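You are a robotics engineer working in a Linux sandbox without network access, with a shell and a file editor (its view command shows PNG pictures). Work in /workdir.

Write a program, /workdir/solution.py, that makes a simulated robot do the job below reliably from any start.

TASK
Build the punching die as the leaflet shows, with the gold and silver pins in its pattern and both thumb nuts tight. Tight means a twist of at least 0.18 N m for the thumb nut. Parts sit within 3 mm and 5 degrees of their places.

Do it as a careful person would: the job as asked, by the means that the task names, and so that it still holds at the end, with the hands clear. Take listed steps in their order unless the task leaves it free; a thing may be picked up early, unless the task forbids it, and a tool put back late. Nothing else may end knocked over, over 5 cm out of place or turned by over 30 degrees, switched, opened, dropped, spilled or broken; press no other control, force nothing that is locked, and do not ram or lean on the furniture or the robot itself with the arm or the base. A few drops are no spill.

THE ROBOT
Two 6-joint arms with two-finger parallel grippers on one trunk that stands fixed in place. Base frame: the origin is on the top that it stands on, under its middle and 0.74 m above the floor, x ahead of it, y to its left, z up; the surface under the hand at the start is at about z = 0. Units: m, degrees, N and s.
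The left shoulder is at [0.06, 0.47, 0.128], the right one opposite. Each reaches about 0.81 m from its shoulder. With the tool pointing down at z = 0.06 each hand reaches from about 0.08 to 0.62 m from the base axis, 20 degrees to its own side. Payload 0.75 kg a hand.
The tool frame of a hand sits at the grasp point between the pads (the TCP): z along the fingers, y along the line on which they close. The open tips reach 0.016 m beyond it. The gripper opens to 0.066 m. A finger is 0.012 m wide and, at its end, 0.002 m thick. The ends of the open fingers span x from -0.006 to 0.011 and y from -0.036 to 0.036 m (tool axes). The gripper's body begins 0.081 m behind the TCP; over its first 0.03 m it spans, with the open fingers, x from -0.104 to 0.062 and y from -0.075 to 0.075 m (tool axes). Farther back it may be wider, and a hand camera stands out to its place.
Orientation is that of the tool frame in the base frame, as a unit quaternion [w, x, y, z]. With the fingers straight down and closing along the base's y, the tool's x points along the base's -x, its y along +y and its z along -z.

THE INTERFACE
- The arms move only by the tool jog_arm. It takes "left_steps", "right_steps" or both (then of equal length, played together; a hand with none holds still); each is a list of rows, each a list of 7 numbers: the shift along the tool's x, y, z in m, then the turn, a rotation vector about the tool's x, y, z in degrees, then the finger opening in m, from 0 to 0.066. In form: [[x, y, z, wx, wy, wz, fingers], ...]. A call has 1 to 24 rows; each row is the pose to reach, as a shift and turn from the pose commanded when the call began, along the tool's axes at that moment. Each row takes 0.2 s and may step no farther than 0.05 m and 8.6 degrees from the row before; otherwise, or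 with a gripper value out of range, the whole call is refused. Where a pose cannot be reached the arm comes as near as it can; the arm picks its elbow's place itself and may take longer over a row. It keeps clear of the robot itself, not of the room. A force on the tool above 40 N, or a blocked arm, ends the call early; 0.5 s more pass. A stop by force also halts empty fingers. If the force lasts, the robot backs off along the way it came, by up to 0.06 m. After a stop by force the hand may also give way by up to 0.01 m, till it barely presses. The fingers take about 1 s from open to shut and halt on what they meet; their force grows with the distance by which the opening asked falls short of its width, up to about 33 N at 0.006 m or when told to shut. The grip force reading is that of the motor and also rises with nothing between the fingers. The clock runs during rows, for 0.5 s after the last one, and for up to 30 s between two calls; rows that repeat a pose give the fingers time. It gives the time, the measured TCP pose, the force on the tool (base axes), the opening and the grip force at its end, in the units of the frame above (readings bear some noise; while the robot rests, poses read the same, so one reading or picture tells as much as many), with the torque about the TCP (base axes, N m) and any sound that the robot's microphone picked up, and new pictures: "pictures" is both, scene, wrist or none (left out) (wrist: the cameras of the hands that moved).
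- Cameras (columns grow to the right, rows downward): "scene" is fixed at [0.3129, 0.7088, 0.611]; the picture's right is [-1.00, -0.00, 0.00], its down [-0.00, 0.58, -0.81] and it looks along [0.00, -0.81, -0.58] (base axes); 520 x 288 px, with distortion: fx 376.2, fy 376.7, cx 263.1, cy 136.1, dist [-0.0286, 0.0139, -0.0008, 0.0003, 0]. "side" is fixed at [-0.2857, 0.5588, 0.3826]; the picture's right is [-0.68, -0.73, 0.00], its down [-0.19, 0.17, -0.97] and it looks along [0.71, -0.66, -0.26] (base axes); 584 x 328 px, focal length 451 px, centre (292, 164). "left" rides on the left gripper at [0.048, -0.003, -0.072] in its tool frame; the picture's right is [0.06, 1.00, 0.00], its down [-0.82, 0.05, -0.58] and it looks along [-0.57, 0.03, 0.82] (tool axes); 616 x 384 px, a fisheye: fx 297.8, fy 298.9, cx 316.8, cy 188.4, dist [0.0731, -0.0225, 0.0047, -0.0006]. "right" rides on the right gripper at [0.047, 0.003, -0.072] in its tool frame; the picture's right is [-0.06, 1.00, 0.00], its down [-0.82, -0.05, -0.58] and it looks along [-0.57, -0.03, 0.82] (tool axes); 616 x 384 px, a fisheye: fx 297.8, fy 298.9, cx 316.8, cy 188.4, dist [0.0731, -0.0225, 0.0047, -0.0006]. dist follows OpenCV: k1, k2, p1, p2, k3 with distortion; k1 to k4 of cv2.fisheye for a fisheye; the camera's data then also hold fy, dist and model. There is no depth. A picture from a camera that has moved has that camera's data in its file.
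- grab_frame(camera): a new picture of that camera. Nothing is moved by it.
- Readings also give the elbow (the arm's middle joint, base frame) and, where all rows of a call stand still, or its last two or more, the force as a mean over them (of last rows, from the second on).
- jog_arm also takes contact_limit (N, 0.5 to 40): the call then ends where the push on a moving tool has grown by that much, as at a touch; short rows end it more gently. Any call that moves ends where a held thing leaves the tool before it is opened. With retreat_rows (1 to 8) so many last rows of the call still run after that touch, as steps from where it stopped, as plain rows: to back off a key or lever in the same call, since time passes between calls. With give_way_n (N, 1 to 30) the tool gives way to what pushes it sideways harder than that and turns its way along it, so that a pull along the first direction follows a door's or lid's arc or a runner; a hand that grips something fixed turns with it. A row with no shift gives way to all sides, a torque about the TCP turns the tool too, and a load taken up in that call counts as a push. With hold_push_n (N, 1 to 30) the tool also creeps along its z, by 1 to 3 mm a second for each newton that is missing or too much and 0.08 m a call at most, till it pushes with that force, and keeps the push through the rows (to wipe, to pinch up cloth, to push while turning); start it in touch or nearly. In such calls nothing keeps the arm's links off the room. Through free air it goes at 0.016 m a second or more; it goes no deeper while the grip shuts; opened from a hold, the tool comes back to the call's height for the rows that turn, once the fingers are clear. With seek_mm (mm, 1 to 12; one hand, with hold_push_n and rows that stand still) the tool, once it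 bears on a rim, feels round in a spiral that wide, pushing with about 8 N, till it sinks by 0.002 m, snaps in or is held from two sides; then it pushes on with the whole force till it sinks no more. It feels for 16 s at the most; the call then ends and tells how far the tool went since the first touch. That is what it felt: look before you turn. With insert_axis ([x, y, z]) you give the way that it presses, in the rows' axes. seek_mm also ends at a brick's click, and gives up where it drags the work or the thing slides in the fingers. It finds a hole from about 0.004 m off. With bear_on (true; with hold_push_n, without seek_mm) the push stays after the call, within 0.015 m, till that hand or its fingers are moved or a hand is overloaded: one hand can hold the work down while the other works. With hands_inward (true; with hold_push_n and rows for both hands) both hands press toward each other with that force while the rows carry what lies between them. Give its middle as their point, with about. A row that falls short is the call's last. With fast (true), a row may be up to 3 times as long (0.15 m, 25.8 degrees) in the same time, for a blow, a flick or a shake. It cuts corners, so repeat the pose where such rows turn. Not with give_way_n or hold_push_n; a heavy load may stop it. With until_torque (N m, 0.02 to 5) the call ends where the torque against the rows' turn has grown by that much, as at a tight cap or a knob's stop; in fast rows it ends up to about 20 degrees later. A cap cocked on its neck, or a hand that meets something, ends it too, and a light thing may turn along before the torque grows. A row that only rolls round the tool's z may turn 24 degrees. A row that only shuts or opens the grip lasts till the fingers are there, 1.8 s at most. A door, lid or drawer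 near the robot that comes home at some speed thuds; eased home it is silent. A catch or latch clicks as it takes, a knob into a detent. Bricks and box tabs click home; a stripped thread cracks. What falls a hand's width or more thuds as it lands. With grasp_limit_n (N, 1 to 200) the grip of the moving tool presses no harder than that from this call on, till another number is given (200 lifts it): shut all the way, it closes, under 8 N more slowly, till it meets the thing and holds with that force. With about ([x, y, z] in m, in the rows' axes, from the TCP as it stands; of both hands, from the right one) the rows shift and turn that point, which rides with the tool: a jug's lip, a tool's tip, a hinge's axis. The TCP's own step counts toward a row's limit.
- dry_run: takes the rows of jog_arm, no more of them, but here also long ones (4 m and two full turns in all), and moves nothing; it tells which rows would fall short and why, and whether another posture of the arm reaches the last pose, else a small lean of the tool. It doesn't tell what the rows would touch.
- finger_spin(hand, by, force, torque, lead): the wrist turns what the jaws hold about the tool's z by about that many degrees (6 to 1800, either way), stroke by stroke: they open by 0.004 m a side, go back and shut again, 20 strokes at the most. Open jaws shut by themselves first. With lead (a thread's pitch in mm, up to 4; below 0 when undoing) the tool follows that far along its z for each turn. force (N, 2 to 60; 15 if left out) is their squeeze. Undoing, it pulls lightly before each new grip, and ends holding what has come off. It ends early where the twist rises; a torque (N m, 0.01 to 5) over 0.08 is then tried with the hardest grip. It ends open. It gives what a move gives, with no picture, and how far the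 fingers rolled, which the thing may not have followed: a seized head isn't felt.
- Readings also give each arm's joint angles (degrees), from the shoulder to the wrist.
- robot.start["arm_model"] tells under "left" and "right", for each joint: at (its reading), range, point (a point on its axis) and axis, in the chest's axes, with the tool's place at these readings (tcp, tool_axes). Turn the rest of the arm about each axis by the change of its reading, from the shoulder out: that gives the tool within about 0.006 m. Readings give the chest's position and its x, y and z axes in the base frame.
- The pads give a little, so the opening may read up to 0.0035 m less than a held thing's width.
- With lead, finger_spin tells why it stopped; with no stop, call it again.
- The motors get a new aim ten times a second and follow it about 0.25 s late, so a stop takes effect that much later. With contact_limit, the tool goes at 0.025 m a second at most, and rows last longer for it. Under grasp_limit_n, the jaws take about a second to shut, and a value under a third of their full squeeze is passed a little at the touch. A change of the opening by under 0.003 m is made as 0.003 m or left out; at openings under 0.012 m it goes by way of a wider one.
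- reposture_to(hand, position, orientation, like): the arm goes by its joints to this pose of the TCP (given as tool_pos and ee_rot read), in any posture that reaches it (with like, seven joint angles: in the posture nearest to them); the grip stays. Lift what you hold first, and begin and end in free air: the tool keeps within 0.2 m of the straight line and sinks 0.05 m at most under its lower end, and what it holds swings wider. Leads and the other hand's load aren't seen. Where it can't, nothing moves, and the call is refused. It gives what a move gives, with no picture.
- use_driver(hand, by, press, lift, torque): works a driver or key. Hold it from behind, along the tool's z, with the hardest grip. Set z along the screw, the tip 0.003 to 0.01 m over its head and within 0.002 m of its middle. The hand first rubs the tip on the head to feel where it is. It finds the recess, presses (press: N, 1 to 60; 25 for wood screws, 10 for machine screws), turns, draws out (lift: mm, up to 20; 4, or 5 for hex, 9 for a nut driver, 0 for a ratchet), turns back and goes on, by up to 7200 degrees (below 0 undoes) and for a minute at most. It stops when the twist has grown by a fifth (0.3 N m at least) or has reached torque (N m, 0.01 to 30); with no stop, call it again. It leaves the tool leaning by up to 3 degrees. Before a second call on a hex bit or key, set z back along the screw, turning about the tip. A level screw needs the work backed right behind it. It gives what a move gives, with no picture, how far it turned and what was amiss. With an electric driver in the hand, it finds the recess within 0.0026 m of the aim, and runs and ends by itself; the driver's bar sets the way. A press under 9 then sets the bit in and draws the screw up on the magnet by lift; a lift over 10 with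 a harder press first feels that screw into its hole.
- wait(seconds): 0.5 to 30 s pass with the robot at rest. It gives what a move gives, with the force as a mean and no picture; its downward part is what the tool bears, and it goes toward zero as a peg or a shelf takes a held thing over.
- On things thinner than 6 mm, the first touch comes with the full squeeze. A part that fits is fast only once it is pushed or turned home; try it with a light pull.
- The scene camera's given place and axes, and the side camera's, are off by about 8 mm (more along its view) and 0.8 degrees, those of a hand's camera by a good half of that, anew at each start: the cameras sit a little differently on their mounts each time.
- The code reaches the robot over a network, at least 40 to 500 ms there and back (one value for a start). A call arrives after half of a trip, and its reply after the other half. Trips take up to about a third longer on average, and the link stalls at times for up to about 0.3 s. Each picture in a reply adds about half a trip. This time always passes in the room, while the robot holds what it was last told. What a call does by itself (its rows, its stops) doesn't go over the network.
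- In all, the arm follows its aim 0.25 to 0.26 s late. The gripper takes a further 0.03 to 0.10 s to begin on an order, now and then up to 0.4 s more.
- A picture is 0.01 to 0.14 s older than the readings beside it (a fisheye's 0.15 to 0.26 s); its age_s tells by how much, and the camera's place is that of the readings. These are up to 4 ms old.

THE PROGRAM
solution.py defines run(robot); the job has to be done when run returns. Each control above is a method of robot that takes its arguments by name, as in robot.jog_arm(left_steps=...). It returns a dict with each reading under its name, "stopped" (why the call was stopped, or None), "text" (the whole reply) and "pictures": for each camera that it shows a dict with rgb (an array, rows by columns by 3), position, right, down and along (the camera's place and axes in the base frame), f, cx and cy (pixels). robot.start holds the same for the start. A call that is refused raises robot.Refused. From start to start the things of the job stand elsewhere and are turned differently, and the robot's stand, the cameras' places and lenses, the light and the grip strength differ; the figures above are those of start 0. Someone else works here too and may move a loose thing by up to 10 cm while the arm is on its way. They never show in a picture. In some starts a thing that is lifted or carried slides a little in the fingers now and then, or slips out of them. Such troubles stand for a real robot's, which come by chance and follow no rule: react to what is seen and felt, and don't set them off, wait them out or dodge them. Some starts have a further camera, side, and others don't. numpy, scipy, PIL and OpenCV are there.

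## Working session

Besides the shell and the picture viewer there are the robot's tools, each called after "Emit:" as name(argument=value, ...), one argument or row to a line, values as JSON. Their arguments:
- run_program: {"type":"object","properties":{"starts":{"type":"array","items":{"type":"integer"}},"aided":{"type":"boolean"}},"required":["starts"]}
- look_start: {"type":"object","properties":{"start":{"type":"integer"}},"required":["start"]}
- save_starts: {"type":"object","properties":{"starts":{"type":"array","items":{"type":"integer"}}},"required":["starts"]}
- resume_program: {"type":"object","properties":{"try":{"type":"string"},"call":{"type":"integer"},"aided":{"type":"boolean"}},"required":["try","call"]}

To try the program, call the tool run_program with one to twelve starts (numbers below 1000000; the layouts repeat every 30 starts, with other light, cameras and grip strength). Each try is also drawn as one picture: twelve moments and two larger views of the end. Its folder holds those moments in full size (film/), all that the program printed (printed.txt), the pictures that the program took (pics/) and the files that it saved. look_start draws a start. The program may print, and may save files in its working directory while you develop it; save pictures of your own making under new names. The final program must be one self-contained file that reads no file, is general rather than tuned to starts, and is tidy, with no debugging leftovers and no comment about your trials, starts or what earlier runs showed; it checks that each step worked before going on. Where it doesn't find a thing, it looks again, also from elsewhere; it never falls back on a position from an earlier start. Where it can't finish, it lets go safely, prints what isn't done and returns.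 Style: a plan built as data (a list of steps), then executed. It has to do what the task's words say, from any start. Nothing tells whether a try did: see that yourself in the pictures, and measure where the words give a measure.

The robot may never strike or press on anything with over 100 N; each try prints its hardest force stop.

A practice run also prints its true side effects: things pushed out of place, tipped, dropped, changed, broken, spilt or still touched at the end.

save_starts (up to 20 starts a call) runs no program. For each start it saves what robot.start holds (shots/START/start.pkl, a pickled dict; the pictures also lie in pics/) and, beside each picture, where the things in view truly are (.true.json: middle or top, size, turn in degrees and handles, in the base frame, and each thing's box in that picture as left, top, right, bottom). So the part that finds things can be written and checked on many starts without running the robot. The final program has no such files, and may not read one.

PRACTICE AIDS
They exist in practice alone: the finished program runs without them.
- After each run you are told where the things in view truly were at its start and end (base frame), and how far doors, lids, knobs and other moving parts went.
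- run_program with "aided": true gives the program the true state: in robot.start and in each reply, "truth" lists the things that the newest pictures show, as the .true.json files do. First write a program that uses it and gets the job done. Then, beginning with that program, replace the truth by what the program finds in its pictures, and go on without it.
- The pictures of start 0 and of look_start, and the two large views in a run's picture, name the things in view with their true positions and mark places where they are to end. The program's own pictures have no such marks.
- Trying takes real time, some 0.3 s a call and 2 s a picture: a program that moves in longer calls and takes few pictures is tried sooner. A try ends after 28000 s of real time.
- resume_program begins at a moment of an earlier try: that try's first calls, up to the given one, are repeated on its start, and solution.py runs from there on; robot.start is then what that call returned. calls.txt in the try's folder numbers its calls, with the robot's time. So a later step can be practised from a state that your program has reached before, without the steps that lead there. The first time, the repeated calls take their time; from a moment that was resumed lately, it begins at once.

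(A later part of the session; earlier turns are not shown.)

```bash
cd /workdir && sed -n 520,650p src/f_job.py; cat src/z_dev.py; cat build.py
```

```text
    def screw(self, hand, wanted, down_to=0):
        """Turn the nut on that hand's post, stroke by stroke, until it takes a torque or is down to a height.

        A nut that runs freely is held on the axis of the last joint, one that bears in the middle of the pads,
        and each time at another angle, as the pads slip on the corners of its knurl.
        """
        arm = self.arms[hand]
        nut, = (part for part in self.riders(self.die) if part.kind is NUT and part.offset[0, 3] * arm.side > 0)
        self.world.loosen(nut, (0.5, 0.5, 1, 0, 0, 0))
        self.close_in(arm, nut)
        for _ in range(16):
            arm.set_grip(NUT.width + 12)
            arm.roll_to(11 * len(nut.torques) - SWING)
            idle = arm.robot.last[hand + '_moment'][2]  #D
            self.world.loosen(nut, (0.3, 0.3, 0.3, 0, 0, 0))
            self.look_at(arm, nut, (0.3, 2))
            log('nut at', hand, nut.offset[2, 3], 'idle', idle, 'die', untwist(self.die.pose())[[0, 1, 5]])  #D
            if nut.offset[2, 3] < down_to:
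                return self.let_go(arm, NUT.width)
            hold = nut.pose() @ shift(z=NUT.tips + FINGER_TIP[2]) @ DOWN
            hold = hold @ turn(z=yaw_of(inverse(hold) @ arm.hand.pose())) @ shift(-PADS[0, 3] * bool(nut.torques))
            arm.aim(hold, [(0, 0, PADS[2, 3])], 0.5, 0, 4)
            if (high := (arm.hand.pose() - hold)[2, 3]) > 1:
                arm.dip(high + 0.5, push=1)
            log('  on nut', untwist(inverse(hold) @ arm.hand.pose()))  #D
            self.shut_on(arm, nut)
            peak = self.stroke(arm, nut, wanted)
            if nut.torques and (peak >= wanted or sum(torque >= TIGHT_ENOUGH for torque in nut.torques) > 2):
                return self.let_go(arm, NUT.width)
        raise Trouble(f'the {hand} thumb nut does not get tight')

    def stand_clear(self):
        self.make_way(None)

    def take_stock(self):
        """Find out what the hands still hold, and lift them clear."""
        for arm in self.arms.values():
            arm.set_grip(arm.grip)
            for part in self.riders(arm.hand):
                if not part.kind.fits(arm.opening):
                    self.lose(part)
            if arm.grip == 0 and not self.riders(arm.hand):
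                arm.set_grip(arm.opening + 10)
            arm.travel(arm.raised(arm.hand.pose(), OVER_ALL + 50), 0)

    def carry_out(self, step, mishaps):
        """Do one step of the plan, trying it again after a mishap. Gives what went wrong in the end, if anything."""
        self.part, mishap = None, None
        for _ in range(6):
            try:
                if mishap:
                    self.take_stock()
                    missed, self.missed = self.missed, None
                    if missed:
                        self.find_again(missed)
                getattr(self, step[0])(*step[1:])
                return None
            except mishaps as error:
                mishap = error
                log('TROUBLE', error)  #D
        return mishap

    def give_up(self, mishaps):
        """Put down what the hands hold and take them out of the way."""
        try:
            self.take_stock()
            for arm in self.arms.values():
                for part in self.riders(arm.hand):
                    self.set_down(arm, part, arm)
            self.stand_clear()
        except mishaps as error:
            print(f'The hands could not be cleared: {error}.')


# ---------------------------------------------------------------- the plan

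def on_posts(kind, seat):
    return [('mount', kind, hand, DIE, x, POST_TOP, seat) for hand, x in POSTS.items()]


def over_posts(kind, seat):
    return 'mount', kind, 'right', DIE, 0, POST_TOP, seat


def in_holes(kind, holes):
    return [('mount', kind, 'left' if hole <= 4 else 'right', PIN_CARRIER, PIN_HOLES[hole - 1], 8, 18 - kind.height)
            for hole in holes]


PLAN = [
    ('wake', 'left'),
    ('wake', 'right'),
    ('learn_arm', 'right'),
    *(('find', 'right', bar, 1) for bar in BARS),
    ('find', 'right', RACK, 2),
    ('learn_arm', 'left'),
    ('find', 'left', TRAY, 1),
    ('sort_pins',),
    *on_posts(SPACER, 18),
    over_posts(GUIDE_BAR, 23),
    *on_posts(BUFFER, 37),
    over_posts(PIN_CARRIER, 57),
    *in_holes(GOLD_PIN, (1, 3, 8, 6)),
    *in_holes(SILVER_PIN, (7, 5, 2, 4)),
    over_posts(PRESSURE_BAR, 75),
    *on_posts(NUT, 89),
    ('screw', 'right', TIGHT, NUT_BEARS),
    ('screw', 'left', TIGHT),
    ('screw', 'right', TIGHT),
    ('screw', 'left', TIGHT_ENOUGH),
    ('stand_clear',),
]


def describe(step):
    return ' '.join(getattr(word, 'name', word) for word in step[:3] if isinstance(word, (str, Kind)))


def run(robot):
    job, mishaps = Job(robot), (Trouble, robot.Refused, np.linalg.LinAlgError)
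    for number, step in enumerate(PLAN):
        mishap = job.carry_out(step, mishaps)
        if mishap:
            print(f'Stopped because {mishap}. Not done: {"; ".join(map(describe, PLAN[number:-1]))}.')
            job.give_up(mishaps)
            return
    print('The punching die is built and both thumb nuts are tight.')


# ======== development harness (not part of the final program)
import pickle, traceback, base64, zlib, time, os
np.set_printoptions(precision=2, suppress=True, linewidth=200)
Kind.__repr__ = lambda s: s.name
_TRUE = []
MOVES = []; _LOG = []; _N = [0]; _ROBOT = [None]
def log(*a):
    a = [round(float(x), 2) if isinstance(x, (float, np.floating)) else x for x in a]
    a = [x.ravel() if isinstance(x, np.ndarray) else x for x in a]
    with open('log.txt', 'a') as f: print(f'[{_ROBOT[0].count if _ROBOT[0] else 0}]', *a, file=f)
class _Counted:
    def __init__(s, robot, count): s.r = robot; s.count = count; s.start = robot.start; s.Refused = robot.Refused; s.last = robot.start
    def __getattr__(s, name):
        f = getattr(s.r, name)
        def call(**kw):
            s.count += 1; s.last = f(**kw)
            extra = [l for l in s.last['text'].split('\n') if l and not l.startswith(('left_', 'right_', 'chest', 'time', 'left joints', 'right joints'))]
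            if extra or name not in ('jog_arm', 'reposture_to'): log('TEXT', name, {k: v for k, v in kw.items() if 'steps' not in k}, extra, s.last['stopped'])
            if 'truth' in s.last and kw.get('pictures', 'none') != 'none':
                with open('truth.pkl', 'ab') as g: pickle.dump((s.count, s.last['truth']), g)
            return s.last
        return call
def _state(job):
    plain = (int, float, bool, str, np.ndarray, type(None), np.floating, np.bool_, tuple)
    fr = job.world.frames; kinds = {id(v): k for k, v in globals().items() if isinstance(v, Kind)}
    def enc(v):
        if isinstance(v, Frame): return ('F', fr.index(v))
        if isinstance(v, Kind): return ('K', kinds.get(id(v)))
        if isinstance(v, tuple): return ('T', [enc(u) for u in v])
        if isinstance(v, plain): return ('V', v)
    def attrs(o): return {k: enc(v) for k, v in vars(o).items() if enc(v)}
    return dict(frames=[attrs(f) for f in fr], arms={k: attrs(a) for k, a in job.arms.items()}, job=attrs(job), doubt=job.world.doubt.astype(np.float64))
def _load(job, st):
    fr = job.world.frames
    while len(fr) < len(st['frames']): Frame(job.world, None, shift())
    def dec(e): return tuple(map(dec, e[1])) if e[0] == 'T' else fr[e[1]] if e[0] == 'F' else globals().get(e[1] or '') if e[0] == 'K' else e[1]
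    for o, a in [*zip(fr, st['frames']), *((job.arms[k], a) for k, a in st['arms'].items()), (job, st['job'])]:
        for k, e in a.items(): setattr(o, k, dec(e))
    job.world.doubt = st['doubt']
def snap(job, view, things):
    _N[0] += 1
    if _ROBOT[0] is None: return
    st = _state(job)
    if not os.path.exists(f'v{view.call}.png'): cv2.imwrite(f'v{view.call}.png', view.image[..., ::-1].astype(np.uint8))
    with open('fits.pkl', 'ab') as f: pickle.dump(zlib.compress(pickle.dumps(dict(n=_N[0], call=view.call, opening=view.opening, hand=[k for k, a in job.arms.items() if a.camera is view.camera][0], things=[job.world.frames.index(t) for t in things], state=st)), 1), f)
def overlay(job, view, things, shares, saved):
    ch = ''
    if hasattr(job.world, 'last'):
        ch = f'prior {np.linalg.norm(job.world.last[2]):.1f} n {len(job.world.last[1])}'
    log(f' fit#{_N[0]}', ' '.join(f'{t.kind.name[:6]}:{s:.2f}' for t, s in zip(things, shares) if s > 0 or t is things[0]), ch)
STRESS = False
def _stress(job, robot):
    """practice only: let go of parts at moments like those of real slips"""
    rng = np.random.default_rng(int(abs(robot.start['left_tool_pos'][0] * 1e4 + robot.start['pictures']['left']['f'] * 100)))
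    plan = {}; dropped = {}
    real_pick, real_jog = Hands.pick, Arm.jog
    def pick(self, arm, part, *more):
        plan.clear()
        if dropped.get(id(part), 0) < 1 and rng.random() < (0.3 if part.kind in PINS else 0.8 if part.kind is BUFFER else 0.3):
            plan.update(part=part, mode='down' if part.kind in PINS else rng.choice(['lift', 'rise', 'rise'] + ['down'] * (part.kind in RINGS)))
        real_pick(self, arm, part, *more)
    def jog(self, moves, pictures='none'):
        part, row = plan.get('part'), None
        if part is not None and part.base is self.hand and len(moves) > 3:
            T0 = chain(self.joints.shoulder, self.told)[0]
            z = np.array([(T0 @ twist(m))[2, 3] - T0[2, 3] for m in moves]) + part.pose()[2, 3]; risen = z - part.home[1][2, 3]
            away = np.linalg.norm((part.pose() - part.home[1])[:2, 3]) > 30 or np.linalg.norm(moves[-1][:3]) > 110
            if plan['mode'] == 'lift': row = np.flatnonzero(risen > rng.uniform(15, 32))
            if plan['mode'] == 'rise' and risen[-1] != risen[0] and len(moves) > 8: row = np.flatnonzero(risen > rng.uniform(42, 85))
            if plan['mode'] == 'down' and away: row = np.flatnonzero((z < rng.uniform(88 if part.kind in PINS else 50, 100)) & (np.arange(len(z)) > z.argmax()) & (part.kind not in PINS or z.max() > 105))
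        if row is None or not len(row): return real_jog(self, moves, pictures)
        row = row[0]; moves = list(moves)[:row + 2]; moves += moves[-1:] * (len(moves) < 23)
        rows = [[*(m[:3] / 1000).tolist(), *m[3:].tolist(), float(part.kind.width + 6) / 1000 * (i >= row - 1)] for i, m in enumerate(moves)]
        self.read(self.robot.jog_arm(**{self.name + '_steps': rows}))
        log('DROP', part.kind, plan['mode'], z[row], part.pose()[:3, 3]); dropped[id(part)] = 1; plan.clear()
        self.told, self.in_step = self.joints.angles.copy(), False
        raise Trouble(f'practice drop of the {part.kind.name}')
    Hands.pick, Arm.jog = pick, jog
RESUME = None
LAST = None
def run(robot):
    first, count, st = RESUME if RESUME else (0, 0, None)
    robot = _ROBOT[0] = _Counted(robot, count)
    job = Job(robot); t0 = time.time()
    if STRESS: _stress(job, robot)
    if st:
        _load(job, pickle.loads(zlib.decompress(base64.b64decode(st))))
    try:
        if first < 0:
            number, step = -1, ()
            return experiment(job, robot)
        for number, step in list(enumerate(PLAN))[first:LAST]:
            with open('checks.pkl', 'ab') as f: pickle.dump((number, robot.count, base64.b64encode(zlib.compress(pickle.dumps(_state(job))))), f)
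            log('STEP', number, *step, 't', robot.last['time_s'], 'real', time.time() - t0, time.strftime('%X'))
            mishaps = (Trouble, robot.Refused, np.linalg.LinAlgError)
            if mishap := job.carry_out(step, mishaps):
                print('GAVE UP at', number, describe(step), robot.count); job.give_up(mishaps); return
        for t in job.one.values(): log('MAP', t.kind, untwist(t.pose())[[0, 1, 5]])
        print('all steps done', robot.count, robot.last['time_s'])
    except Exception as e:
        log(traceback.format_exc()); print('failed at', number, *step[:3], repr(e))
    finally:
        pickle.dump(MOVES, open('moves.pkl', 'wb'))
#!/usr/bin/env python3
"""build.py [final] [resume RUN STEP]"""
import sys,glob,pickle,re
a=sys.argv[1:]
src=''.join(open(f).read() for f in sorted(glob.glob('/workdir/src/[a-y]_*.py')))
if 'final' in a:
    src=''.join(l for l in src.splitlines(True) if not l.rstrip().endswith('#D'))
else:
    dev=open('/workdir/src/z_dev.py').read()
    if 'resume' in a:
        run,step=a[a.index('resume')+1:][:2];r=run.split('/')+['*'];d=glob.glob(f'/workdir/runs/{int(r[0]):03d}_start{r[1]}')[0];f=open(d+'/checks.pkl','rb')
        while True:
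            c=pickle.load(f)
            if c[0]==int(step): break
        if 'as' in a: c=(int(a[a.index('as')+1]),*c[1:])
        dev=dev.replace('RESUME = None',f'RESUME = {c!r}');print('resume',d.split('/')[-1],'call',c[1])
    if 'exp' in a:
        import zlib,base64
        run,n,file=a[a.index('exp')+1:][:3];r=run.split('/')+['*'];d=glob.glob(f'/workdir/runs/{int(r[0]):03d}_start{r[1]}')[0];f=open(d+'/fits.pkl','rb')
        while True:
            e=pickle.loads(zlib.decompress(pickle.load(f)))
            if e['n']==int(n): break
        c=(-1,e['call'],base64.b64encode(zlib.compress(pickle.dumps(e['state']))))
        dev=dev.replace('RESUME = None',f'RESUME = {c!r}')+open(file).read();print('resume',d.split('/')[-1],'call',c[1])
    if 'stress' in a: dev=dev.replace('STRESS = False','STRESS = True')
    if 'upto' in a: dev=dev.replace('LAST = None','LAST = '+a[a.index('upto')+1])
    src+=dev
open('/workdir/solution.py','w').write(src);compile(src,'solution.py','exec')
```

```bash
cd /workdir && cat src/c_map.py src/d_kit.py
```

```text
# ---------------------------------------------------------------- the map

class Frame:
    """A pose relative to a base frame (None is the table), with six uncertain numbers."""

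    def __init__(self, world, base, offset):
        self.base, self.offset, self.known, self.index = base, offset, False, world.enrol(self)

    def pose(self):
        return self.offset if self.base is None else self.base.pose() @ self.offset

    def nudge(self, x):
        self.offset = self.offset @ twist(x)

    def sway(self):
        """Twist, in the table's frame, per unit of each of the six numbers."""
        return adjoint(self.pose())

    def rides_on(self, other):
        return self is other or (self.base is not None and self.base.rides_on(other))


class Joints(Frame):
    """An arm's tool; its six numbers are the errors of the joint readings."""

    def __init__(self, world, shoulder):
        super().__init__(world, None, np.zeros(6))
        self.shoulder, self.angles = np.array(shoulder, float), np.zeros(6)

    def pose(self):
        return chain(self.shoulder, self.angles + self.offset)[0]

    def nudge(self, x):
        self.offset = self.offset + x

    def sway(self):
        return chain(self.shoulder, self.angles + self.offset)[1]


class Thing(Frame):
    """A body of some kind, with its origin under its middle.

    home is what it stood on and where, before it was picked up; torques are those that a nut has borne.
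    """

    def __init__(self, world, kind, base=None, offset=shift()):
        super().__init__(world, base, offset)
        self.kind, self.fallen, self.home, self.torques = kind, False, None, ()
        world.things.append(self)

    def middle(self):
        return carry(self.pose(), self.kind.middle)

    def lies(self):
        return lean_of(self.pose()) > 45


class Marks:
    """The edge points of some things that a view should show, and how the map moves them."""

    def __init__(self, world, view, things):
        camera, hand = view.camera.pose(), view.camera.base
        to_camera, camera_sway, found = inverse(camera), world.sway(view.camera), []
        blockers = [(t.kind.shape, inverse(t.pose())) for t in world.things if t.known or t in things]
        for number, thing in enumerate(things):
            T = thing.pose()
            points, steps, dark = thing.kind.shape.outline(carry(inverse(T), camera[:3, 3]))
            points, steps = carry(T, points), steps @ T[:3, :3].T
            seen = np.flatnonzero(view.shows(view.pixels(points), not thing.rides_on(hand)))
            for shape, to_shape in blockers:
                seen = seen[~shape.hides(carry(to_shape, points[seen]), carry(to_shape, camera[:3, 3]))]
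            points, steps = points[seen], steps[seen]
            pixel = view.project(carry(to_camera, points))
            by_shift = np.stack([view.project(carry(to_camera, points + axis * 0.01)) - pixel
                                 for axis in np.eye(3)], 2) * 100
            by_twist = np.concatenate([by_shift, np.cross(points[:, None], by_shift) * DEG], 2)
            found.append((pixel, np.einsum('nij,nj->ni', by_shift, steps), dark[seen],
                          by_twist @ (world.sway(thing) - camera_sway), np.full(len(seen), number)))
        self.pixel, step, self.dark, self.motion, self.owner = (np.concatenate(c) for c in zip(*found))
        length = np.linalg.norm(step, axis=1) + 1e-9
        self.normal = step[:, ::-1] * (-1, 1) / length[:, None]
        self.weight = np.minimum(length / 3, 1) * np.where(self.dark, 2, 1)

    def thin(self, count):
        keep = slice(None, None, len(self.pixel) // count + 1)
        for name, values in vars(self).items():
            setattr(self, name, values[keep])
        return self


class World:
    """Where everything is and how well that is known: a Kalman filter fed with edges."""

    def __init__(self):
        self.frames, self.things, self.doubt = [], [], np.zeros((0, 0))

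    def enrol(self, frame):
        self.frames.append(frame)
        self.doubt = np.pad(self.doubt, (0, 6))
        return slice(len(self.doubt) - 6, len(self.doubt))

    def sway(self, frame):
        sway = np.zeros((6, len(self.doubt)))
        while frame is not None:
            sway[:, frame.index], frame = frame.sway(), frame.base
        return sway

    def nudge(self, x):
        for frame in self.frames:
            if x[frame.index].any():
                frame.nudge(x[frame.index])

    def save(self):
        return [(f.base, f.offset, f.known) for f in self.frames], self.doubt.copy()

    def restore(self, saved):
        for frame, state in zip(self.frames, saved[0]):
            frame.base, frame.offset, frame.known = state
        self.doubt = saved[1].copy()

    def fade(self, frame, keep):
        self.doubt[frame.index] *= keep
        self.doubt[:, frame.index] *= keep

    def loosen(self, frame, sigmas, about=None):
        """Add doubt about a frame, given along its own axes or those of the pose about."""
        A = np.eye(6) if about is None else adjoint(inverse(frame.pose()) @ about)
        self.doubt[frame.index, frame.index] += A @ np.diag(np.square(sigmas)) @ A.T

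    def put(self, thing, base, T, sigmas, about=None):
        """Say that a thing is at T and from now on moves with base."""
        thing.base, thing.offset, thing.known = base, T if base is None else inverse(base.pose()) @ T, True
        self.fade(thing, 0)
        self.loosen(thing, sigmas, about)

    def root(self):
        values, vectors = np.linalg.eigh(self.doubt)
        return vectors[:, values > 1e-9] * np.sqrt(values[values > 1e-9])

    def anchor(self, view, thing, sigma):
        """Take it that a thing shows within sigma pixels of where the map has it."""
        motion = Marks(self, view, [thing]).motion
        rows = motion.reshape(-1, len(self.doubt)) @ (root := self.root())
        certainty = np.eye(root.shape[1]) + rows.T @ rows * 2 / (max(len(motion), 1) * sigma ** 2)
        self.doubt = root @ np.linalg.solve(certainty, root.T)

    def fit(self, view, things):
        """Move the map so that the things lie on the view's edges; give the share of each that does.

        The others ride on the first, so they vouch for it where they cover it up.
        """
        root = self.root()
        total = np.zeros(root.shape[1])
        for scale in (1.2, 0.25):
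            marks = Marks(self, view, things).thin(450)
            if len(marks.pixel) < 12:
                return np.zeros(len(things))
            motion = marks.motion @ root * scale
            rows = motion.reshape(-1, len(total))
            values, vectors = np.linalg.eigh(rows.T @ rows / len(motion))
            sizes, ways = np.sqrt(np.abs(values[::-1])), vectors.T[::-1]
            if sizes[0] > 1:
                ways = ways[sizes > 0.4][:10]
                blurs = [b for b in (16, 12, 8, 8, 4, 4, 2, 2) if b <= max(sizes[0] * 0.7, 2)]
                step = view.search(marks, motion @ ways.T, blurs) @ ways * scale
                self.nudge(root @ step)
                total += step
        for reach in (4, 3, 2, 2):
            marks = Marks(self, view, things)
            if len(marks.pixel) < 12:
                return np.zeros(len(things))
            miss, strength = view.nearest_edges(marks, reach)
            rows, step = np.einsum('ni,nij->nj', marks.normal, marks.motion) @ root, 0 * total
            for _ in range(3):
                left = miss - rows @ step
                weight = marks.weight * np.minimum(strength / 10, 1) / (1 + (left * 2.5 / reach) ** 2) ** 2
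                certainty = np.eye(len(total)) + rows.T @ (rows * weight[:, None])
                step = np.linalg.solve(certainty, rows.T @ (weight * miss) - total)
            self.nudge(root @ step)
            total += step
        self.doubt = root @ np.linalg.solve(certainty, root.T)
        hit = (np.abs(miss - rows @ step) < 0.9) * np.clip(strength / 2 - 0.5, 0, 1) * marks.weight
        self.last = marks, hit, total  #D
        hits, full = (np.bincount(marks.owner * 2 + marks.dark, w, 2 * len(things)).reshape(-1, 2)
                      for w in (hit, marks.weight))
        shares = np.minimum(hits[:, 0] / (full[:, 0] + 2), (hits[:, 1] + 8) / (full[:, 1] + 8) + 0.1)
        shares[0] = max(shares[0], np.average(shares, weights=full.sum(1)))
        return shares


# ---------------------------------------------------------------- finding things

# Log ratios red : green and blue : green, counted from those of the table; glare makes them paler.
HUES = {'table': [(0, 0)], 'grey': [(0.14, 0.15)], 'wood': [(0.4, -0.18), (0.24, -0.05)],
        'blue': [(-0.22, 0.55), (-0.05, 0.4)], 'red': [(1.1, 0.1)]}
FAR_OFF = 1200                 # a small thing loses a whole point of its score this far from where it last was
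CELL = 2
CELLS = np.moveaxis(np.mgrid[60:640:CELL, -580:500:CELL], 0, -1)


def colour_map(view, height):
    """For each colour, how much each cell of the work area has it (-1 to 1; 0 where unseen)."""
    pixels = view.pixels(np.dstack([CELLS, np.full(CELLS.shape[:2], height)]))
    eye = view.camera.pose()[:3, 3]
    seen = view.shows(pixels) & (np.linalg.norm(CELLS - eye[:2], axis=2) < 1.2 * eye[2])
    if seen.sum() < 100:
        return None
    red, green, blue = np.moveaxis(np.log(view.sample(pixels, cv2.blur(view.image, (2, 2))) + 6), -1, 0)
    tone, clipped = np.dstack([red - green, blue - green]), np.log(261) - green[..., None]
    greenness = -tone[seen].sum(1)
    table = np.median(tone[seen][greenness >= np.median(greenness)], 0)

    def likeness(hue):
        lost = np.maximum(table + hue - clipped, 0)
        return 1 / (((table + hue - lost - tone) ** 2 + 0.1 * lost ** 2).sum(2) + 0.002) ** 2

    like = {name: sum(map(likeness, hues)) for name, hues in HUES.items()}
    total = sum(like.values())
    share = {name: value / total for name, value in like.items()}
    bare = share['table'] * seen
    brightness = green - cv2.blur(green * bare, (61, 61)) / (cv2.blur(bare, (61, 61)) + 1e-6)
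    share['black'] = (1 - share['wood'] - share['blue'] - bare / 2) * np.clip(0.4 - brightness * 3, 0, 1)
    share['light'] = np.clip(share['grey'] * 2, 0, 1) * np.clip(0.6 + brightness * 3, 0, 1)
    return {name: ((2 * value - 1) * seen).astype(np.float32) for name, value in share.items()}


def circles(view, kind, height, near):
    """Scores and poses at which the round top of a thing of that kind may show; those near a place score higher."""
    middles = np.c_[CELLS.reshape(-1, 2), np.full(CELLS.size // 2, height + kind.height)]
    middles = middles[view.shows(view.pixels(middles))]
    centres, layers, found = view.pixels(middles), view.edge_layers(2), []
    scores = -np.linalg.norm(middles[:, :2] - near, axis=1) / FAR_OFF
    for angle in range(0, 360, 20):
        rim = view.pixels(middles + carry(turn(z=angle), (kind.width / 2, 0, 0)))
        u, v = np.clip(rim + 1.5, 0, (view.width + 1, view.height + 1)).astype(int).T
        scores += layers[np.round(np.arctan2(*(rim - centres).T[::-1]) / (np.pi / 8)).astype(int) % 8, v, u] / 18
    while len(found) < 10 and scores.max(initial=0) > 0.3:
        best = scores.argmax()
        found.append((scores[best], shift(*middles[best, :2], height)))
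        scores[np.linalg.norm(middles - middles[best], axis=1) < kind.width * 0.8] = 0
    return found


def patches(view, length, width, colour, base, height):
    """Poses at which a patch of that size and colour shows at a height over a base, best first."""
    colours = colour_map(view, base + height)
    if colours is None:
        return []
    half = int(length / 2 + 14) // CELL + 4
    x, y = (np.indices((2 * half + 1,) * 2) - half) * CELL
    yaws, scores = np.arange(-90, 90, 3), []
    for yaw in yaws * DEG:
        along, across = x * np.cos(yaw) + y * np.sin(yaw), y * np.cos(yaw) - x * np.sin(yaw)
        outside = np.maximum(np.abs(along) - length / 2, np.abs(across) - width / 2)
        inner, border = outside < 0, (outside > 2) & (outside < 14)
        pattern = (inner / inner.sum() - border / border.sum()).astype(np.float32)
        scores.append(cv2.filter2D(colours[colour], -1, pattern, borderType=cv2.BORDER_CONSTANT))
    best, best_yaw, poses = np.max(scores, 0), yaws[np.argmax(scores, 0)], []
    while len(poses) < 3 and best.max() > 0.5:
        cell = np.unravel_index(best.argmax(), best.shape)
        poses.append(flat(*CELLS[cell], base, best_yaw[cell]))
        taken = carry(inverse(poses[-1]), np.dstack([CELLS, 0 * best]))
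        best[(np.abs(taken[..., :2]) < (length * 0.7, width * 0.7)).all(2)] = 0
    return poses


# ---------------------------------------------------------------- the kit

class Kind:
    """Shape, outer size and colour of a kind of thing.

    tips is how high over its underside the fingertips take it; its feet have to meet a post or a hole.
    A tall thing can fall over: on_side is its pose when it lies along x, and girth its mean thickness.
    """

    def __init__(self, name, shape, size, colour, tips=0):
        self.name, self.shape, self.colour, self.tips = name, shape, colour, tips
        self.length, self.width, self.height = size
        self.round, self.middle = self.length == self.width, np.array([0, 0, self.height / 2])
        self.tall, slender = self.round and self.height > 15, self.width < 15
        self.girth = 9 if slender else self.width
        self.on_side = shift(z=self.girth / 2) @ turn(y=85 if slender else 90) @ shift(*-self.middle)
        self.play = 0.6 if slender else 1 if self.round else 1.4
        self.headings = range(0, 360, 15 if self.round else 180)
        self.feet = np.array([(x, 0, 0) for x in ((0,) if self.round else POSTS.values())])

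    def fits(self, opening):
        """Whether shut fingers that read this opening can be holding such a thing."""
        return abs(opening - self.width + 1) < 3


POSTS = {'left': 121.9, 'right': -121.9}          # along the die, whose x points to the robot's left
POST_TOP, POST_STEP, PITCH = 92, 81, 1.25         # the threaded end is thinner than the post below the step
PIN_HOLES = (3.5 - np.arange(8)) * 25.4
RACK_HOLES = (3.5 - np.arange(8)) * 36


def ring_kind(name, radius, bore, height, chamfer, colour, tips, hub=0):
    shape = Shape(cylinders=[(0, 0, radius, hub, height, chamfer, chamfer)], rims=[(0, 0, bore, height - chamfer)])
    return Kind(name, shape, (2 * radius, 2 * radius, height), colour, tips)


def bar_kind(name, width, height, post_hole, pin_hole, colour, tips):
    holes = [(x, 0, post_hole, height) for x in POSTS.values()]
    holes += [(x, 0, pin_hole, height) for x in PIN_HOLES if pin_hole]
    shape = Shape([(273.8, width, 0, height)], **{'holes' if colour == 'light' else 'rims': holes})
    return Kind(name, shape, (273.8, width, height), colour, tips)


def pin_kind(name, length, colour):
    shape = Shape(cylinders=[(0, 0, 3, 0, length - 10, 0.6, 0), (0, 0, 6.4, length - 10, length, 0, 0.6)])
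    return Kind(name, shape, (12.8, 12.8, length), colour, length - 8)


DIE = Kind('die', Shape([(283.8, 72, 0, 18)], [(x, 0, 4, 18, POST_TOP, 0, 1) for x in POSTS.values()],
                        [(x, 0, 3.1, 18) for x in PIN_HOLES]), (284, 72, 18), 'grey')
TRAY = Kind('tray', Shape([(168, 108, 0, 10)]), (168, 108, 10), 'wood')
RACK = Kind('rack', Shape([(290, 48, 0, 6), (290, 32, 6, 30)]), (290, 48, 15), 'wood')
GUIDE_BAR = bar_kind('guide bar', 30, 14, 4.3, 3.3, 'light', -2)
PIN_CARRIER = bar_kind('pin carrier', 26, 8, 4.2, 3.1, 'black', -5)
PRESSURE_BAR = bar_kind('pressure bar', 23.8, 8, 4.5, 0, 'blue', -5)
SPACER = ring_kind('spacer', 12.55, 4.6, 5, 0.65, 'wood', 0.6)
BUFFER = ring_kind('buffer', 10.55, 4.55, 20, 1, 'red', 9)
NUT = ring_kind('thumb nut', 13.8, 4.2, 14, 0, 'black', 5, hub=4.3)
GOLD_PIN, SILVER_PIN = pin_kind('gold pin', 51, 'wood'), pin_kind('silver pin', 47, 'grey')
BARS, RINGS, PINS = (GUIDE_BAR, PIN_CARRIER, PRESSURE_BAR), (SPACER, BUFFER, NUT), (GOLD_PIN, SILVER_PIN)
RAIL_TOP, RACK_FLOOR = 12, 6
ON_TRAY = [(kind, shift(x, y, z)) for kind, x, z in ((SPACER, -60, 18), (BUFFER, 0, 10), (NUT, 60, 10))
           for y in (30, -30)]
```

```bash
cd /workdir && cat src/e_arm.py; cat tools/ctx.sh; ls runs | tail -30
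```

```text
# ---------------------------------------------------------------- the arms

CAMERA_MOUNTS = {'left': (47.4, -2.9, -71.9, -28.11, -26.41, 83.63),
                 'right': (47.6, 2.8, -71.9, -26.88, -28.55, 90.2)}
JOINT_SCATTER = np.array([0.08, 0.12, 0.18, 0.1, 0.16, 0.14])
SHOULDER, ROLL = np.eye(6)[[1, 5]]
SWING = 150                    # how far the last joint rolls either way
OPEN = 66
TRUNK = 100                    # no hand comes nearer than this to the robot's own axis


class Arm:
    """An arm with soft joints: each is told an angle that makes up for its sag and for its friction's drag."""

    def __init__(self, robot, world, name):
        self.robot, self.world, self.name = robot, world, name
        self.side = 1 if name == 'left' else -1
        self.joints = Joints(world, (60, 470 * self.side, 128))
        self.hand = Frame(world, self.joints, shift())
        self.camera = Frame(world, self.hand, twist(CAMERA_MOUNTS[name]))
        self.sag = np.array([0, 1.28, 0.32, 0, 0, -0.05])
        self.drag = np.array([0.14, 1.18, 0.48, 0.18, 0.25, 0.2])
        self.read(robot.start)
        strays = self.effect(self.hand.pose()[:3, 3]) / np.array([[6], [6], [3]])
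        certainty = np.diag(np.array([1.5, 1.3, 1.3, 2.5, 2, 2]) ** -2) + strays.T @ strays
        world.doubt[self.joints.index, self.joints.index] = np.linalg.inv(certainty)
        self.told, self.grip = self.joints.angles.copy(), OPEN
        self.in_step, self.last_look = False, None

    def read(self, reply):
        """Take in a reply; the tool's pose refines the coarse joint readings."""
        axes = Rotation.from_quat(np.roll(reply[self.name + '_ee_rot'], -1)).as_matrix()
        tool = pose(np.array(reply[self.name + '_tool_pos']) * 1000, axes)
        angles = np.delete(reply[self.name + '_joint angles'], 2) * (-self.side, 1, 1, -self.side, 1, -self.side)
        T, twists = chain(self.joints.shoulder, angles)
        effect, miss = adjoint(inverse(T)) @ twists, untwist(inverse(T) @ tool)
        self.joints.angles = angles + np.linalg.solve(effect.T @ effect + 2 * np.eye(6), effect.T @ miss)
        self.opening = reply[self.name + '_grip_width'] * 1000
        if np.abs(miss).max() > 3: log('BAD READ', miss)  #D
        return reply

    def angles_for(self, T):
        """Joint readings at which the hand truly is at T; None if it cannot get there."""
        angles = joint_angles(self.joints.shoulder, T @ inverse(self.hand.offset))
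        if angles is not None and np.hypot(*T[:2, 3]) > TRUNK:
            angles -= self.joints.offset
            if ((angles > JOINT_RANGE[0]) & (angles < JOINT_RANGE[1])).all():
                return angles
        return None

    def reach(self, T):
        angles = self.angles_for(T)
        if angles is None:
            raise Trouble(f'a place is beyond the reach of the {self.name} arm')
        return angles

    def get_in_step(self):
        """Give an absolute order, so that later relative rows start from a known pose."""
        self.told = self.joints.angles - self.sag
        T = chain(self.joints.shoulder, self.told)[0]
        x, y, z, w = Rotation.from_matrix(T[:3, :3]).as_quat().tolist()
        self.read(self.robot.reposture_to(hand=self.name, position=(T[:3, 3] / 1000).tolist(),
                                          orientation=[w, x, y, z]))
        self.in_step = True

    def jog(self, moves, pictures='none'):
        """Send twists of the tool as the rows of one call."""
        rows = [[*(move[:3] / 1000).tolist(), *move[3:].tolist(), float(self.grip) / 1000] for move in moves]
        reply = self.read(self.robot.jog_arm(**{self.name + '_steps': rows}, pictures=pictures))
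        if reply['stopped'] or 'out of reach' in reply['text']:
            self.told, self.in_step = self.joints.angles.copy(), False
            raise Trouble(f'the {self.name} arm stopped early ({reply["stopped"] or "out of reach"})')
        return reply

    def play(self, orders):
        """Go through a list of joint orders."""
        rows, before = [], self.told
        for order in orders:
            move = untwist(inverse(chain(self.joints.shoulder, before)[0]) @ chain(self.joints.shoulder, order)[0])
            count = int(max(np.linalg.norm(move[:3]) / 45, np.linalg.norm(move[3:]) / 8)) + 1
            rows.extend(np.linspace(before, order, count + 1)[1:])
            before = order
        for first in range(0, len(rows), 24):
            batch, origin = rows[first:first + 24], inverse(chain(self.joints.shoulder, self.told)[0])
            before = self.joints.angles  #D
            self.jog([untwist(origin @ chain(self.joints.shoulder, row)[0]) for row in batch])
            reply = self.robot.last  #D
            self.told = batch[-1]
            MOVES.append(dict(hand=self.name, before=before, rows=batch, after=self.joints.angles, grip=self.grip, w=self.opening, call=self.robot.count, t=reply['time_s'], F=reply[self.name + '_ft_force'], held=[t.kind.name for t in self.world.things if t.base is self.hand]))  #D

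    def follow(self, path, free=True):
        """Run along a list of joint angles; in free air, learn sag and drag from where that ends."""
        at, way, orders = self.joints.angles, np.zeros(6), []
        for angles in path:
            moves = np.abs(angles - at) > 0.03
            way, at = np.where(moves, np.sign(angles - at), way), np.where(moves, angles, at)
            orders.append(at - self.sag + way * self.drag)
        self.play(orders + orders[-1:])
        MOVES[-1].update(way=way, goal=at, free=free, sag=self.sag, drag=self.drag)  #D
        if free and self.in_step:
            lesson = np.clip(at - self.joints.angles, -0.6, 0.6) * 0.15
            self.sag, self.drag = self.sag - lesson * np.abs(way), np.clip(self.drag + lesson * way, 0.05, 2)

    def straight(self, start, end, pace):
        """Joint angles along a straight line, about pace mm apart and closer toward its end."""
        move = untwist(inverse(start) @ end)
        count = int(max(np.linalg.norm(move[:3]) / pace, np.linalg.norm(move[3:]) / 6) * 1.3) + 1
        return [self.reach(between(start, end, part)) for part in eased(count)]

    def slide(self, goal, pace=10, free=True):
        self.follow(self.straight(self.hand.pose(), goal, pace), free)

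    def raised(self, T, level):
        """T lifted to a level, and drawn toward an easy upright pose as far as the reach demands."""
        T = shift(z=max(level - T[2, 3], 0)) @ T
        easy = flat(280, 360 * self.side, T[2, 3], yaw_of(T @ DOWN)) @ DOWN
        for part in np.arange(0, 1, 0.01):
            angles = self.angles_for(between(T, easy, part))
            if angles is not None and angles[2] > JOINT_RANGE[0, 2] + 10 and angles[4] < JOINT_RANGE[1, 4] - 5:
                return between(T, easy, part)
        raise Trouble(f'the {self.name} arm cannot get over the work')

    def travel(self, goal, level):
        """Up to a level, across by the joints, and down to the goal; a hand that leans may come upright on the way."""
        start = self.hand.pose()
        up, over = (self.raised(T, level + WRIST_TO_TOOL * (1 + T[2, 2])) for T in (start, goal))
        path = self.straight(start, up, 20) if up[2, 3] > start[2, 3] + 2 else []
        a, b = self.angles_for(up), self.angles_for(over)
        count = int(max(np.linalg.norm((up - over)[:3, 3]) / 25, np.abs(b - a).max() / 7) * 1.3) + 1
        path += [a + (b - a) * part for part in eased(count)]
        if over[2, 3] > goal[2, 3]:
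            path += self.straight(over, goal, 20)
        self.follow(path)
        if not self.in_step:
            self.get_in_step()

    def effect(self, point):
        """How a point that rides with the hand moves per degree of each joint."""
        twists = self.joints.sway()
        return twists[:3] + np.cross(twists[3:].T, point).T * DEG

    def hover(self, goal, height):
        """The pose from which a dip by that height leads to the goal."""
        arm_length = np.linalg.norm((goal[:3, 3] - self.joints.shoulder)[:2])
        angles = self.reach(goal) + self.joints.offset - SHOULDER * height / arm_length / DEG
        return chain(self.joints.shoulder, angles)[0] @ self.hand.offset

    def aim(self, goal, points, within, height, tries):
        """Hover so that a dip takes points that ride with the hand to their places at the goal.

        The joints move in small jumps, so only those are moved that are worth their scatter.
        """
        places = carry(goal, points)
        weights = np.r_[np.tile((1, 1, 0.3), len(places)) / np.sqrt(len(places)), np.multiply((0.6, 0.6, 0.1), within)]
        for _ in range(tries):
            now = self.hand.pose()
            at, slant = carry(now, points), goal[:3, :3] @ untwist(inverse(now) @ goal)[3:]
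            effect = np.vstack([*map(self.effect, at), self.joints.sway()[3:]])
            miss = np.r_[(places - at).ravel(), slant]
            fall, above = -effect[2:-3:3].mean(0), -miss[2:-3:3].mean()
            miss -= effect[:, 1] * above / fall[1]
            effect -= np.outer(effect[:, 1], fall / fall[1])
            log('  aim', miss, above)  #D
            miss, effect = miss * weights, effect * weights[:, None]
            if np.linalg.norm(miss[:-3]) < within and np.linalg.norm(miss) < 1.5 * within and above > height - 2:
                return
            scatter, best = ((effect * JOINT_SCATTER) ** 2).sum(0) * 0.3, (np.inf, None)
            for used in np.indices((2, 1, 2, 2, 2, 2)).reshape(6, -1).T:
                step = np.linalg.solve((effect * used).T @ (effect * used) + 0.02 * np.eye(6), used * (miss @ effect))
                best = min(best, (((miss - effect @ step) ** 2).sum() + scatter @ used, step), key=lambda b: b[0])
            step = best[1]
            if not -1.5 < above - fall @ step - height < 3:
                step[1] = (above - fall @ step - height) / fall[1]
            log('     step', step)  #D
            self.follow([self.joints.angles + step])

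    def dip(self, depth, slack=0.7, push=4):
        """Lower the hand by the shoulder alone: the other joints stay stuck, so it does not stray.

        Gives what is left of the depth; a hand that is held up is told to go push mm farther.
        """
        start, fall = self.joints.angles, -self.effect(self.hand.pose()[:3, 3])[2]
        order = start - self.sag + SHOULDER * self.drag
        told = np.linspace(0, depth - 2, int(abs(depth) / 3) + 2)[1:]
        while True:
            self.play([order + SHOULDER * part / fall[1] for part in (*told, told[-1])])
            left = depth - (self.joints.angles - start) @ fall
            log('  dip', depth, 'told', told[-1], 'left', left)  #D
            if left < slack or told[-1] >= depth + push:
                return left
            told = [min(told[-1] + max(left, 1), depth + push)]

    def shake_down(self, depth):
        """Lower the hand while it sways by a few mm, so that what it holds finds its way; give how far it sank."""
        start, fall, rows = self.joints.angles, -self.effect(self.hand.pose()[:3, 3])[2], np.arange(1, 24)
        orders = start - self.sag + SHOULDER * self.drag + np.outer(rows / 23, SHOULDER * depth / fall[1])
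        orders[:, 0] += 0.4 * np.sin(2 * np.pi * rows * 4 / 23)
        orders[:, 4] += 0.8 * np.sin(2 * np.pi * rows * 6 / 23)
        self.play([*orders, orders[-1]])
        return (self.joints.angles - start) @ fall

        self.grip = opening
        self.play([self.joints.angles - self.sag] * 2)

    def roll_to(self, angle):
        """Turn the last joint alone; give the torque, in N m, with which it then bears clockwise."""
        way = angle - self.told[5]
        parts = np.linspace(0, way, int(abs(way) / 22) + 2)[1:]
        reply = self.jog(np.outer([*parts, way], ROLL))
        self.told = self.told + ROLL * way
        return -np.dot(reply[self.name + '_moment'], chain(self.joints.shoulder, self.joints.angles)[0][:3, 2])

    def view(self):
        """Take a picture. The hand's unexplained error is partly new wherever it has moved."""
        picture = self.jog([np.zeros(6)], 'wrist')['pictures'][self.name]
        now, keep = self.hand.pose(), 0
        if self.last_look is not None:
            move = untwist(inverse(self.last_look) @ now)
            keep = 0.98 * np.exp(-np.linalg.norm(move[:3]) / 400 - np.linalg.norm(move[3:]) / 150)
        self.hand.offset, self.last_look = twist(untwist(self.hand.offset) * keep), now
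        self.world.fade(self.hand, keep)
        self.world.loosen(self.hand, np.sqrt(1 - keep ** 2) * np.array([1, 1, 1, 0.25, 0.25, 0.25]))
        view = View(picture, self.camera)
        view.mask_fingers(self.opening)
        view.call = self.robot.count; view.opening = self.opening  #D
        return view


def eased(count):
    """Parts of a way, with a soft start and stop."""
    parts = np.arange(1, count + 1) / count
    return parts - np.sin(2 * np.pi * parts) / (4 * np.pi)


#!/bin/bash
# ctx.sh RUN START FROMCALL TOCALL
d=$(ls -d /workdir/runs/$(printf %03d $1)_start$2)
awk -v a=$3 -v b=$4 '{n=substr($1,2)+0; if($1 ~ /^\[[0-9]+\]$/ && n>=a && n<=b) print}' $d/log.txt | grep -v "   step" | { [ -n "$5" ] && cat || grep -v '   aim'; } | tr -s ' ' | sed -e "s/; the commanded pose is now the measured one//g" -e "s/TEXT jog_arm.*/TEXT/" -e 's/\.\([0-9][0-9]\)[0-9]\+/.\1/g' | cut -c1-${W:-190}
040_start213
040_start214
040_start215
040_start216
040_start217
040_start218
040_start219
041_start213
042_start220
042_start221
042_start222
042_start223
042_start224
042_start225
042_start226
042_start227
042_start228
042_start229
042_start230
042_start231
043_start220
043_start221
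043_start222
043_start223
043_start224
043_start225
043_start226
043_start227
043_start228
043_start229
```

```bash
cd /workdir && for s in 221 225; do echo "=== $s"; grep -v ' fit#' runs/043_start$s/log.txt | awk -F'[][]' -v s=$s '{n=$2+0; if ((s==221 && n>=480 && n<=530)||(s==225 && n>=655 && n<=720)) print}' | cut -c1-260; done
```

```text
=== 221
[485] found again gold pin [ 249.21 -100.73    3.39  100.9    32.48 -112.36]
[485] pick gold pin right makeshift 15.92 [ 65.  18. 107.   2.  58.  26.] 4.61
[487] TROUBLE the gold pin is not where it was
[495] found again gold pin [ 249.13 -100.89    3.22  101.16   32.38 -112.25]
[495] pick gold pin right makeshift 15.33 [ 65.  18. 108.   2.  58.  26.] 4.7
[497] TROUBLE the gold pin is not where it was
[505] found again gold pin [ 250.53 -102.24    2.5   102.55   30.04 -114.09]
[505] pick gold pin right makeshift 15.08 [ 65.  19. 107.   2.  58.  29.] 4.65
[509]   aim [-2.93 -2.09  0.   -1.52  1.98  0.48] 6.92
[509]      step [-0.29  0.   -0.9   1.1   2.19 -0.24]
[510]   aim [ 0.17  0.67  0.   -0.36  0.47  0.9 ] 9.67
[510]      step [ 0.   -0.36  0.    0.   -0.16  0.3 ]
[511]   aim [ 0.02  0.21 -0.   -0.42  0.44  1.18] 9.97
[511]      step [ 0.   -0.31 -0.    0.    0.    0.21]
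[512]   aim [-0.21  0.03  0.   -0.45  0.47  1.31] 10.74
[513]   dip 10.88 told 8.88 left 1.43
[514]   dip 10.88 told 10.31 left 0.32
[515] closed in [-0.53 -0.34  0.27 -0.31 -0.71  1.21]
[516] grip 11.8
[518] TEXT jog_arm {'pictures': 'none'} ['stopped in row 24 (right hand): the held thing left the tool; the commanded pose is now the measured one'] stopped in row 24 (right hand): the held thing left the tool; the commanded pose is now the measured one
[518] TROUBLE the right arm stopped early (stopped in row 24 (right hand): the held thing left the tool; the commanded pose is now the measured one)
=== 225
[661] found again silver pin [ 251.73  -14.78    3.05 -118.6     1.69  135.25]
[661] pick silver pin left makeshift 11.1 [-70.  39.  72.  -6.  70. -69.] 15.4
[668]   aim [-1.29 -1.02  0.   -0.19 -0.27  0.12] 12.88
[668]      step [ 0.    0.    0.   -0.44 -0.13  0.1 ]
[669]   aim [-0.95  0.08  0.    0.25 -0.38 -0.03] 11.88
[669]      step [-0.34  0.    0.    0.62  0.    0.08]
[670]   aim [-1.3   0.01  0.    0.44  0.24  0.6 ] 9.71
[670]      step [ 0.   -0.24  0.   -0.34  0.14 -0.46]
[671]   aim [ 0.59 -0.53  0.    0.19 -0.37 -0.18] 10.31
[672]   dip 10.31 told 8.31 left 3.94
[673]   dip 10.31 told 12.24 left 0.37
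[674] closed in [-0.09  0.85  0.21  0.48  0.27 -0.06]
[675] grip 11.7
[679]   held [-43.21  -0.42  -0.42] [-0.26 -0.37  0.16] w 11.7
[680]   dip 11.89 told 9.89 left 2.61
[681]   dip 11.89 told 12.5 left 2.41
[682]   dip 11.89 told 12.89 left 2.44
[682] down [204.89 158.43   3.05 -54.75  71.56  59.89] [203.94 157.39   2.45 -54.97  71.64  59.99]
[684] pick silver pin left  23.71 [-37.   3. 144. -69.  38. 125.] 20.99
[688]   aim [-0.62 -0.68  0.   -0.04  0.43 -0.01] 10.84
[688]      step [-0.15  0.    0.   -0.18  0.   -0.41]
[689]   aim [ 0.64 -0.16  0.   -0.34  0.   -0.46] 10.47
[690]   dip 10.43 told 8.43 left 4.58
[691]   dip 10.43 told 12.43 left 0.09
[692] closed in [ 0.05 -0.16 -0.71 -0.38  0.53 -0.07]
[693] grip 11.7
[694] thread silver pin left 22.72 [-51.  24.  97. -56.  43. -91.] 2.02
[695] TEXT jog_arm {'pictures': 'none'} ['stopped in row 6 (left hand): the held thing left the tool; the commanded pose is now the measured one'] stopped in row 6 (left hand): the held thing left the tool; the commanded pose is now the measured one
[695] TROUBLE the left arm stopped early (stopped in row 6 (left hand): the held thing left the tool; the commanded pose is now the measured one)
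[705] found again silver pin [ 233.    198.08    4.28 -110.58   16.79  123.72]
[705] pick silver pin left makeshift 5.49 [-60.   6. 126.  -4.  52. -42.] 10.95
[709]   aim [-0.23  0.39  0.    0.06  0.01  0.1 ] 11.08
[710]   dip 11.2 told 9.2 left 1.54
[711]   dip 11.2 told 10.74 left -0.07
[712] closed in [-0.28 -0.61 -0.06  0.13  0.01 -0.  ]
[713] grip 11.7
[717]   held [-42.96   0.2    0.81] [-0.51  0.17  0.59] w 11.7
[718]   dip 8.61 told 6.61 left 2.53
[719]   dip 8.61 told 9.14 left 2.32
[720]   dip 8.61 told 9.61 left 2.24
[720] down [203.43 156.69   2.86 -55.16  71.11  60.11] [203.94 157.39   2.45 -54.97  71.64  59.99]
```

```bash
cd /workdir && grep -n 'DROP\|TROUBLE\|found again\|pick \|grip \|closed in' runs/043_start226/log.txt | cut -c1-200 | tail -40; cat tools/ed.py; cat dev/sh.py
```

```text
60:[52] pick spacer left  0.16 [-40.   5. 124.  -2.  50.  -3.] 22.43
69:[60] closed in [ 0.04 -0.69 -0.3  -0.18  0.16  0.17]
70:[61] grip 23.8
98:[79] pick spacer left  0.31 [-48.  10. 116.  -2.  52.   4.] 24.98
107:[87] closed in [-0.53  0.27 -0.15 -0.47  0.48 -0.7 ]
108:[88] grip 23.8
111:[91] DROP spacer rise 70.7 [297.23 204.6   86.54]
112:[91] TROUBLE practice drop of the spacer
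113:[97] pick spacer left  0.9 [-48.  11. 116.  -3.  52. -11.] 25.14
115:[99] TROUBLE the spacer is not where it was
188:[107] found again spacer [300.44 201.11  20.27  11.11  37.57 -43.27]
189:[107] pick spacer left  50.85 [-45.  37.  81.  -7.  98.   0.] 1.74
198:[115] closed in [ 1.69 -0.13 -8.52  0.06 -0.96 -0.19]
199:[116] grip 0.0
200:[116] TROUBLE the fingers missed the spacer
201:[121] pick spacer left  54.52 [-45.  38.  81.  -7.  98.   0.] 0.74
208:[128] closed in [ 1.32 -0.74 -8.6  -0.37 -0.84  0.05]
209:[129] grip 0.0
210:[129] TROUBLE the fingers missed the spacer
211:[134] pick spacer left  54.75 [-45.  38.  81.  -7.  97.   0.] 0.67
220:[142] closed in [ 0.76 -0.25 -8.83 -0.33 -1.05  0.18]
221:[143] grip 0.0
222:[143] TROUBLE the fingers missed the spacer
223:[148] pick spacer left  54.74 [-45.  38.  81.  -7.  97.   0.] 0.66
232:[156] closed in [ 1.29 -1.07 -6.83 -0.44 -1.26  0.56]
233:[157] grip 0.0
234:[157] TROUBLE the fingers missed the spacer
def sub(f,*pairs):
    p='/workdir/src/'+f;s=open(p).read()
    for a,b in zip(pairs[::2],pairs[1::2]):
        assert s.count(a)==1,(s.count(a),a)
        s=s.replace(a,b)
    open(p,'w').write(s)
"""sh.py 'RUN/START:call,call' ... : best fit of each call drawn"""
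exec(open('/workdir/dev/off.py').read())
ims=[]
for a in sys.argv[1:]:
    r,cs=a.split(':');F=fits(r)
    for c in map(int,cs.split(',')):
        best=None
        for e in [e for e in F.values() if e['call']==c]:
            job,v,th=recall(r,e);sh=job.world.fit(v,th)
            if best is None or sh[0]>best[0][0]: best=sh,job,v,th
        if best is None: continue
        sh,job,v,th=best;t=th[0];print(r,c,t.kind,sh.round(2),t.middle().round(1),'lean %.0f'%lean_of(t.pose()))
        m=np.clip(v.pixels(t.middle()),(110,80),(506,304))
        ims.append(draw(job,v,th,2,f'{r} c{c} {sh[0]:.2f}',(m[0]-110,m[1]-80,m[0]+110,m[1]+80)) if not os.environ.get('FULL') else draw(job,v,th,.75,f'{r} c{c} {sh[0]:.2f}'))
mont(ims,'/workdir/v/m1.png',4)
```

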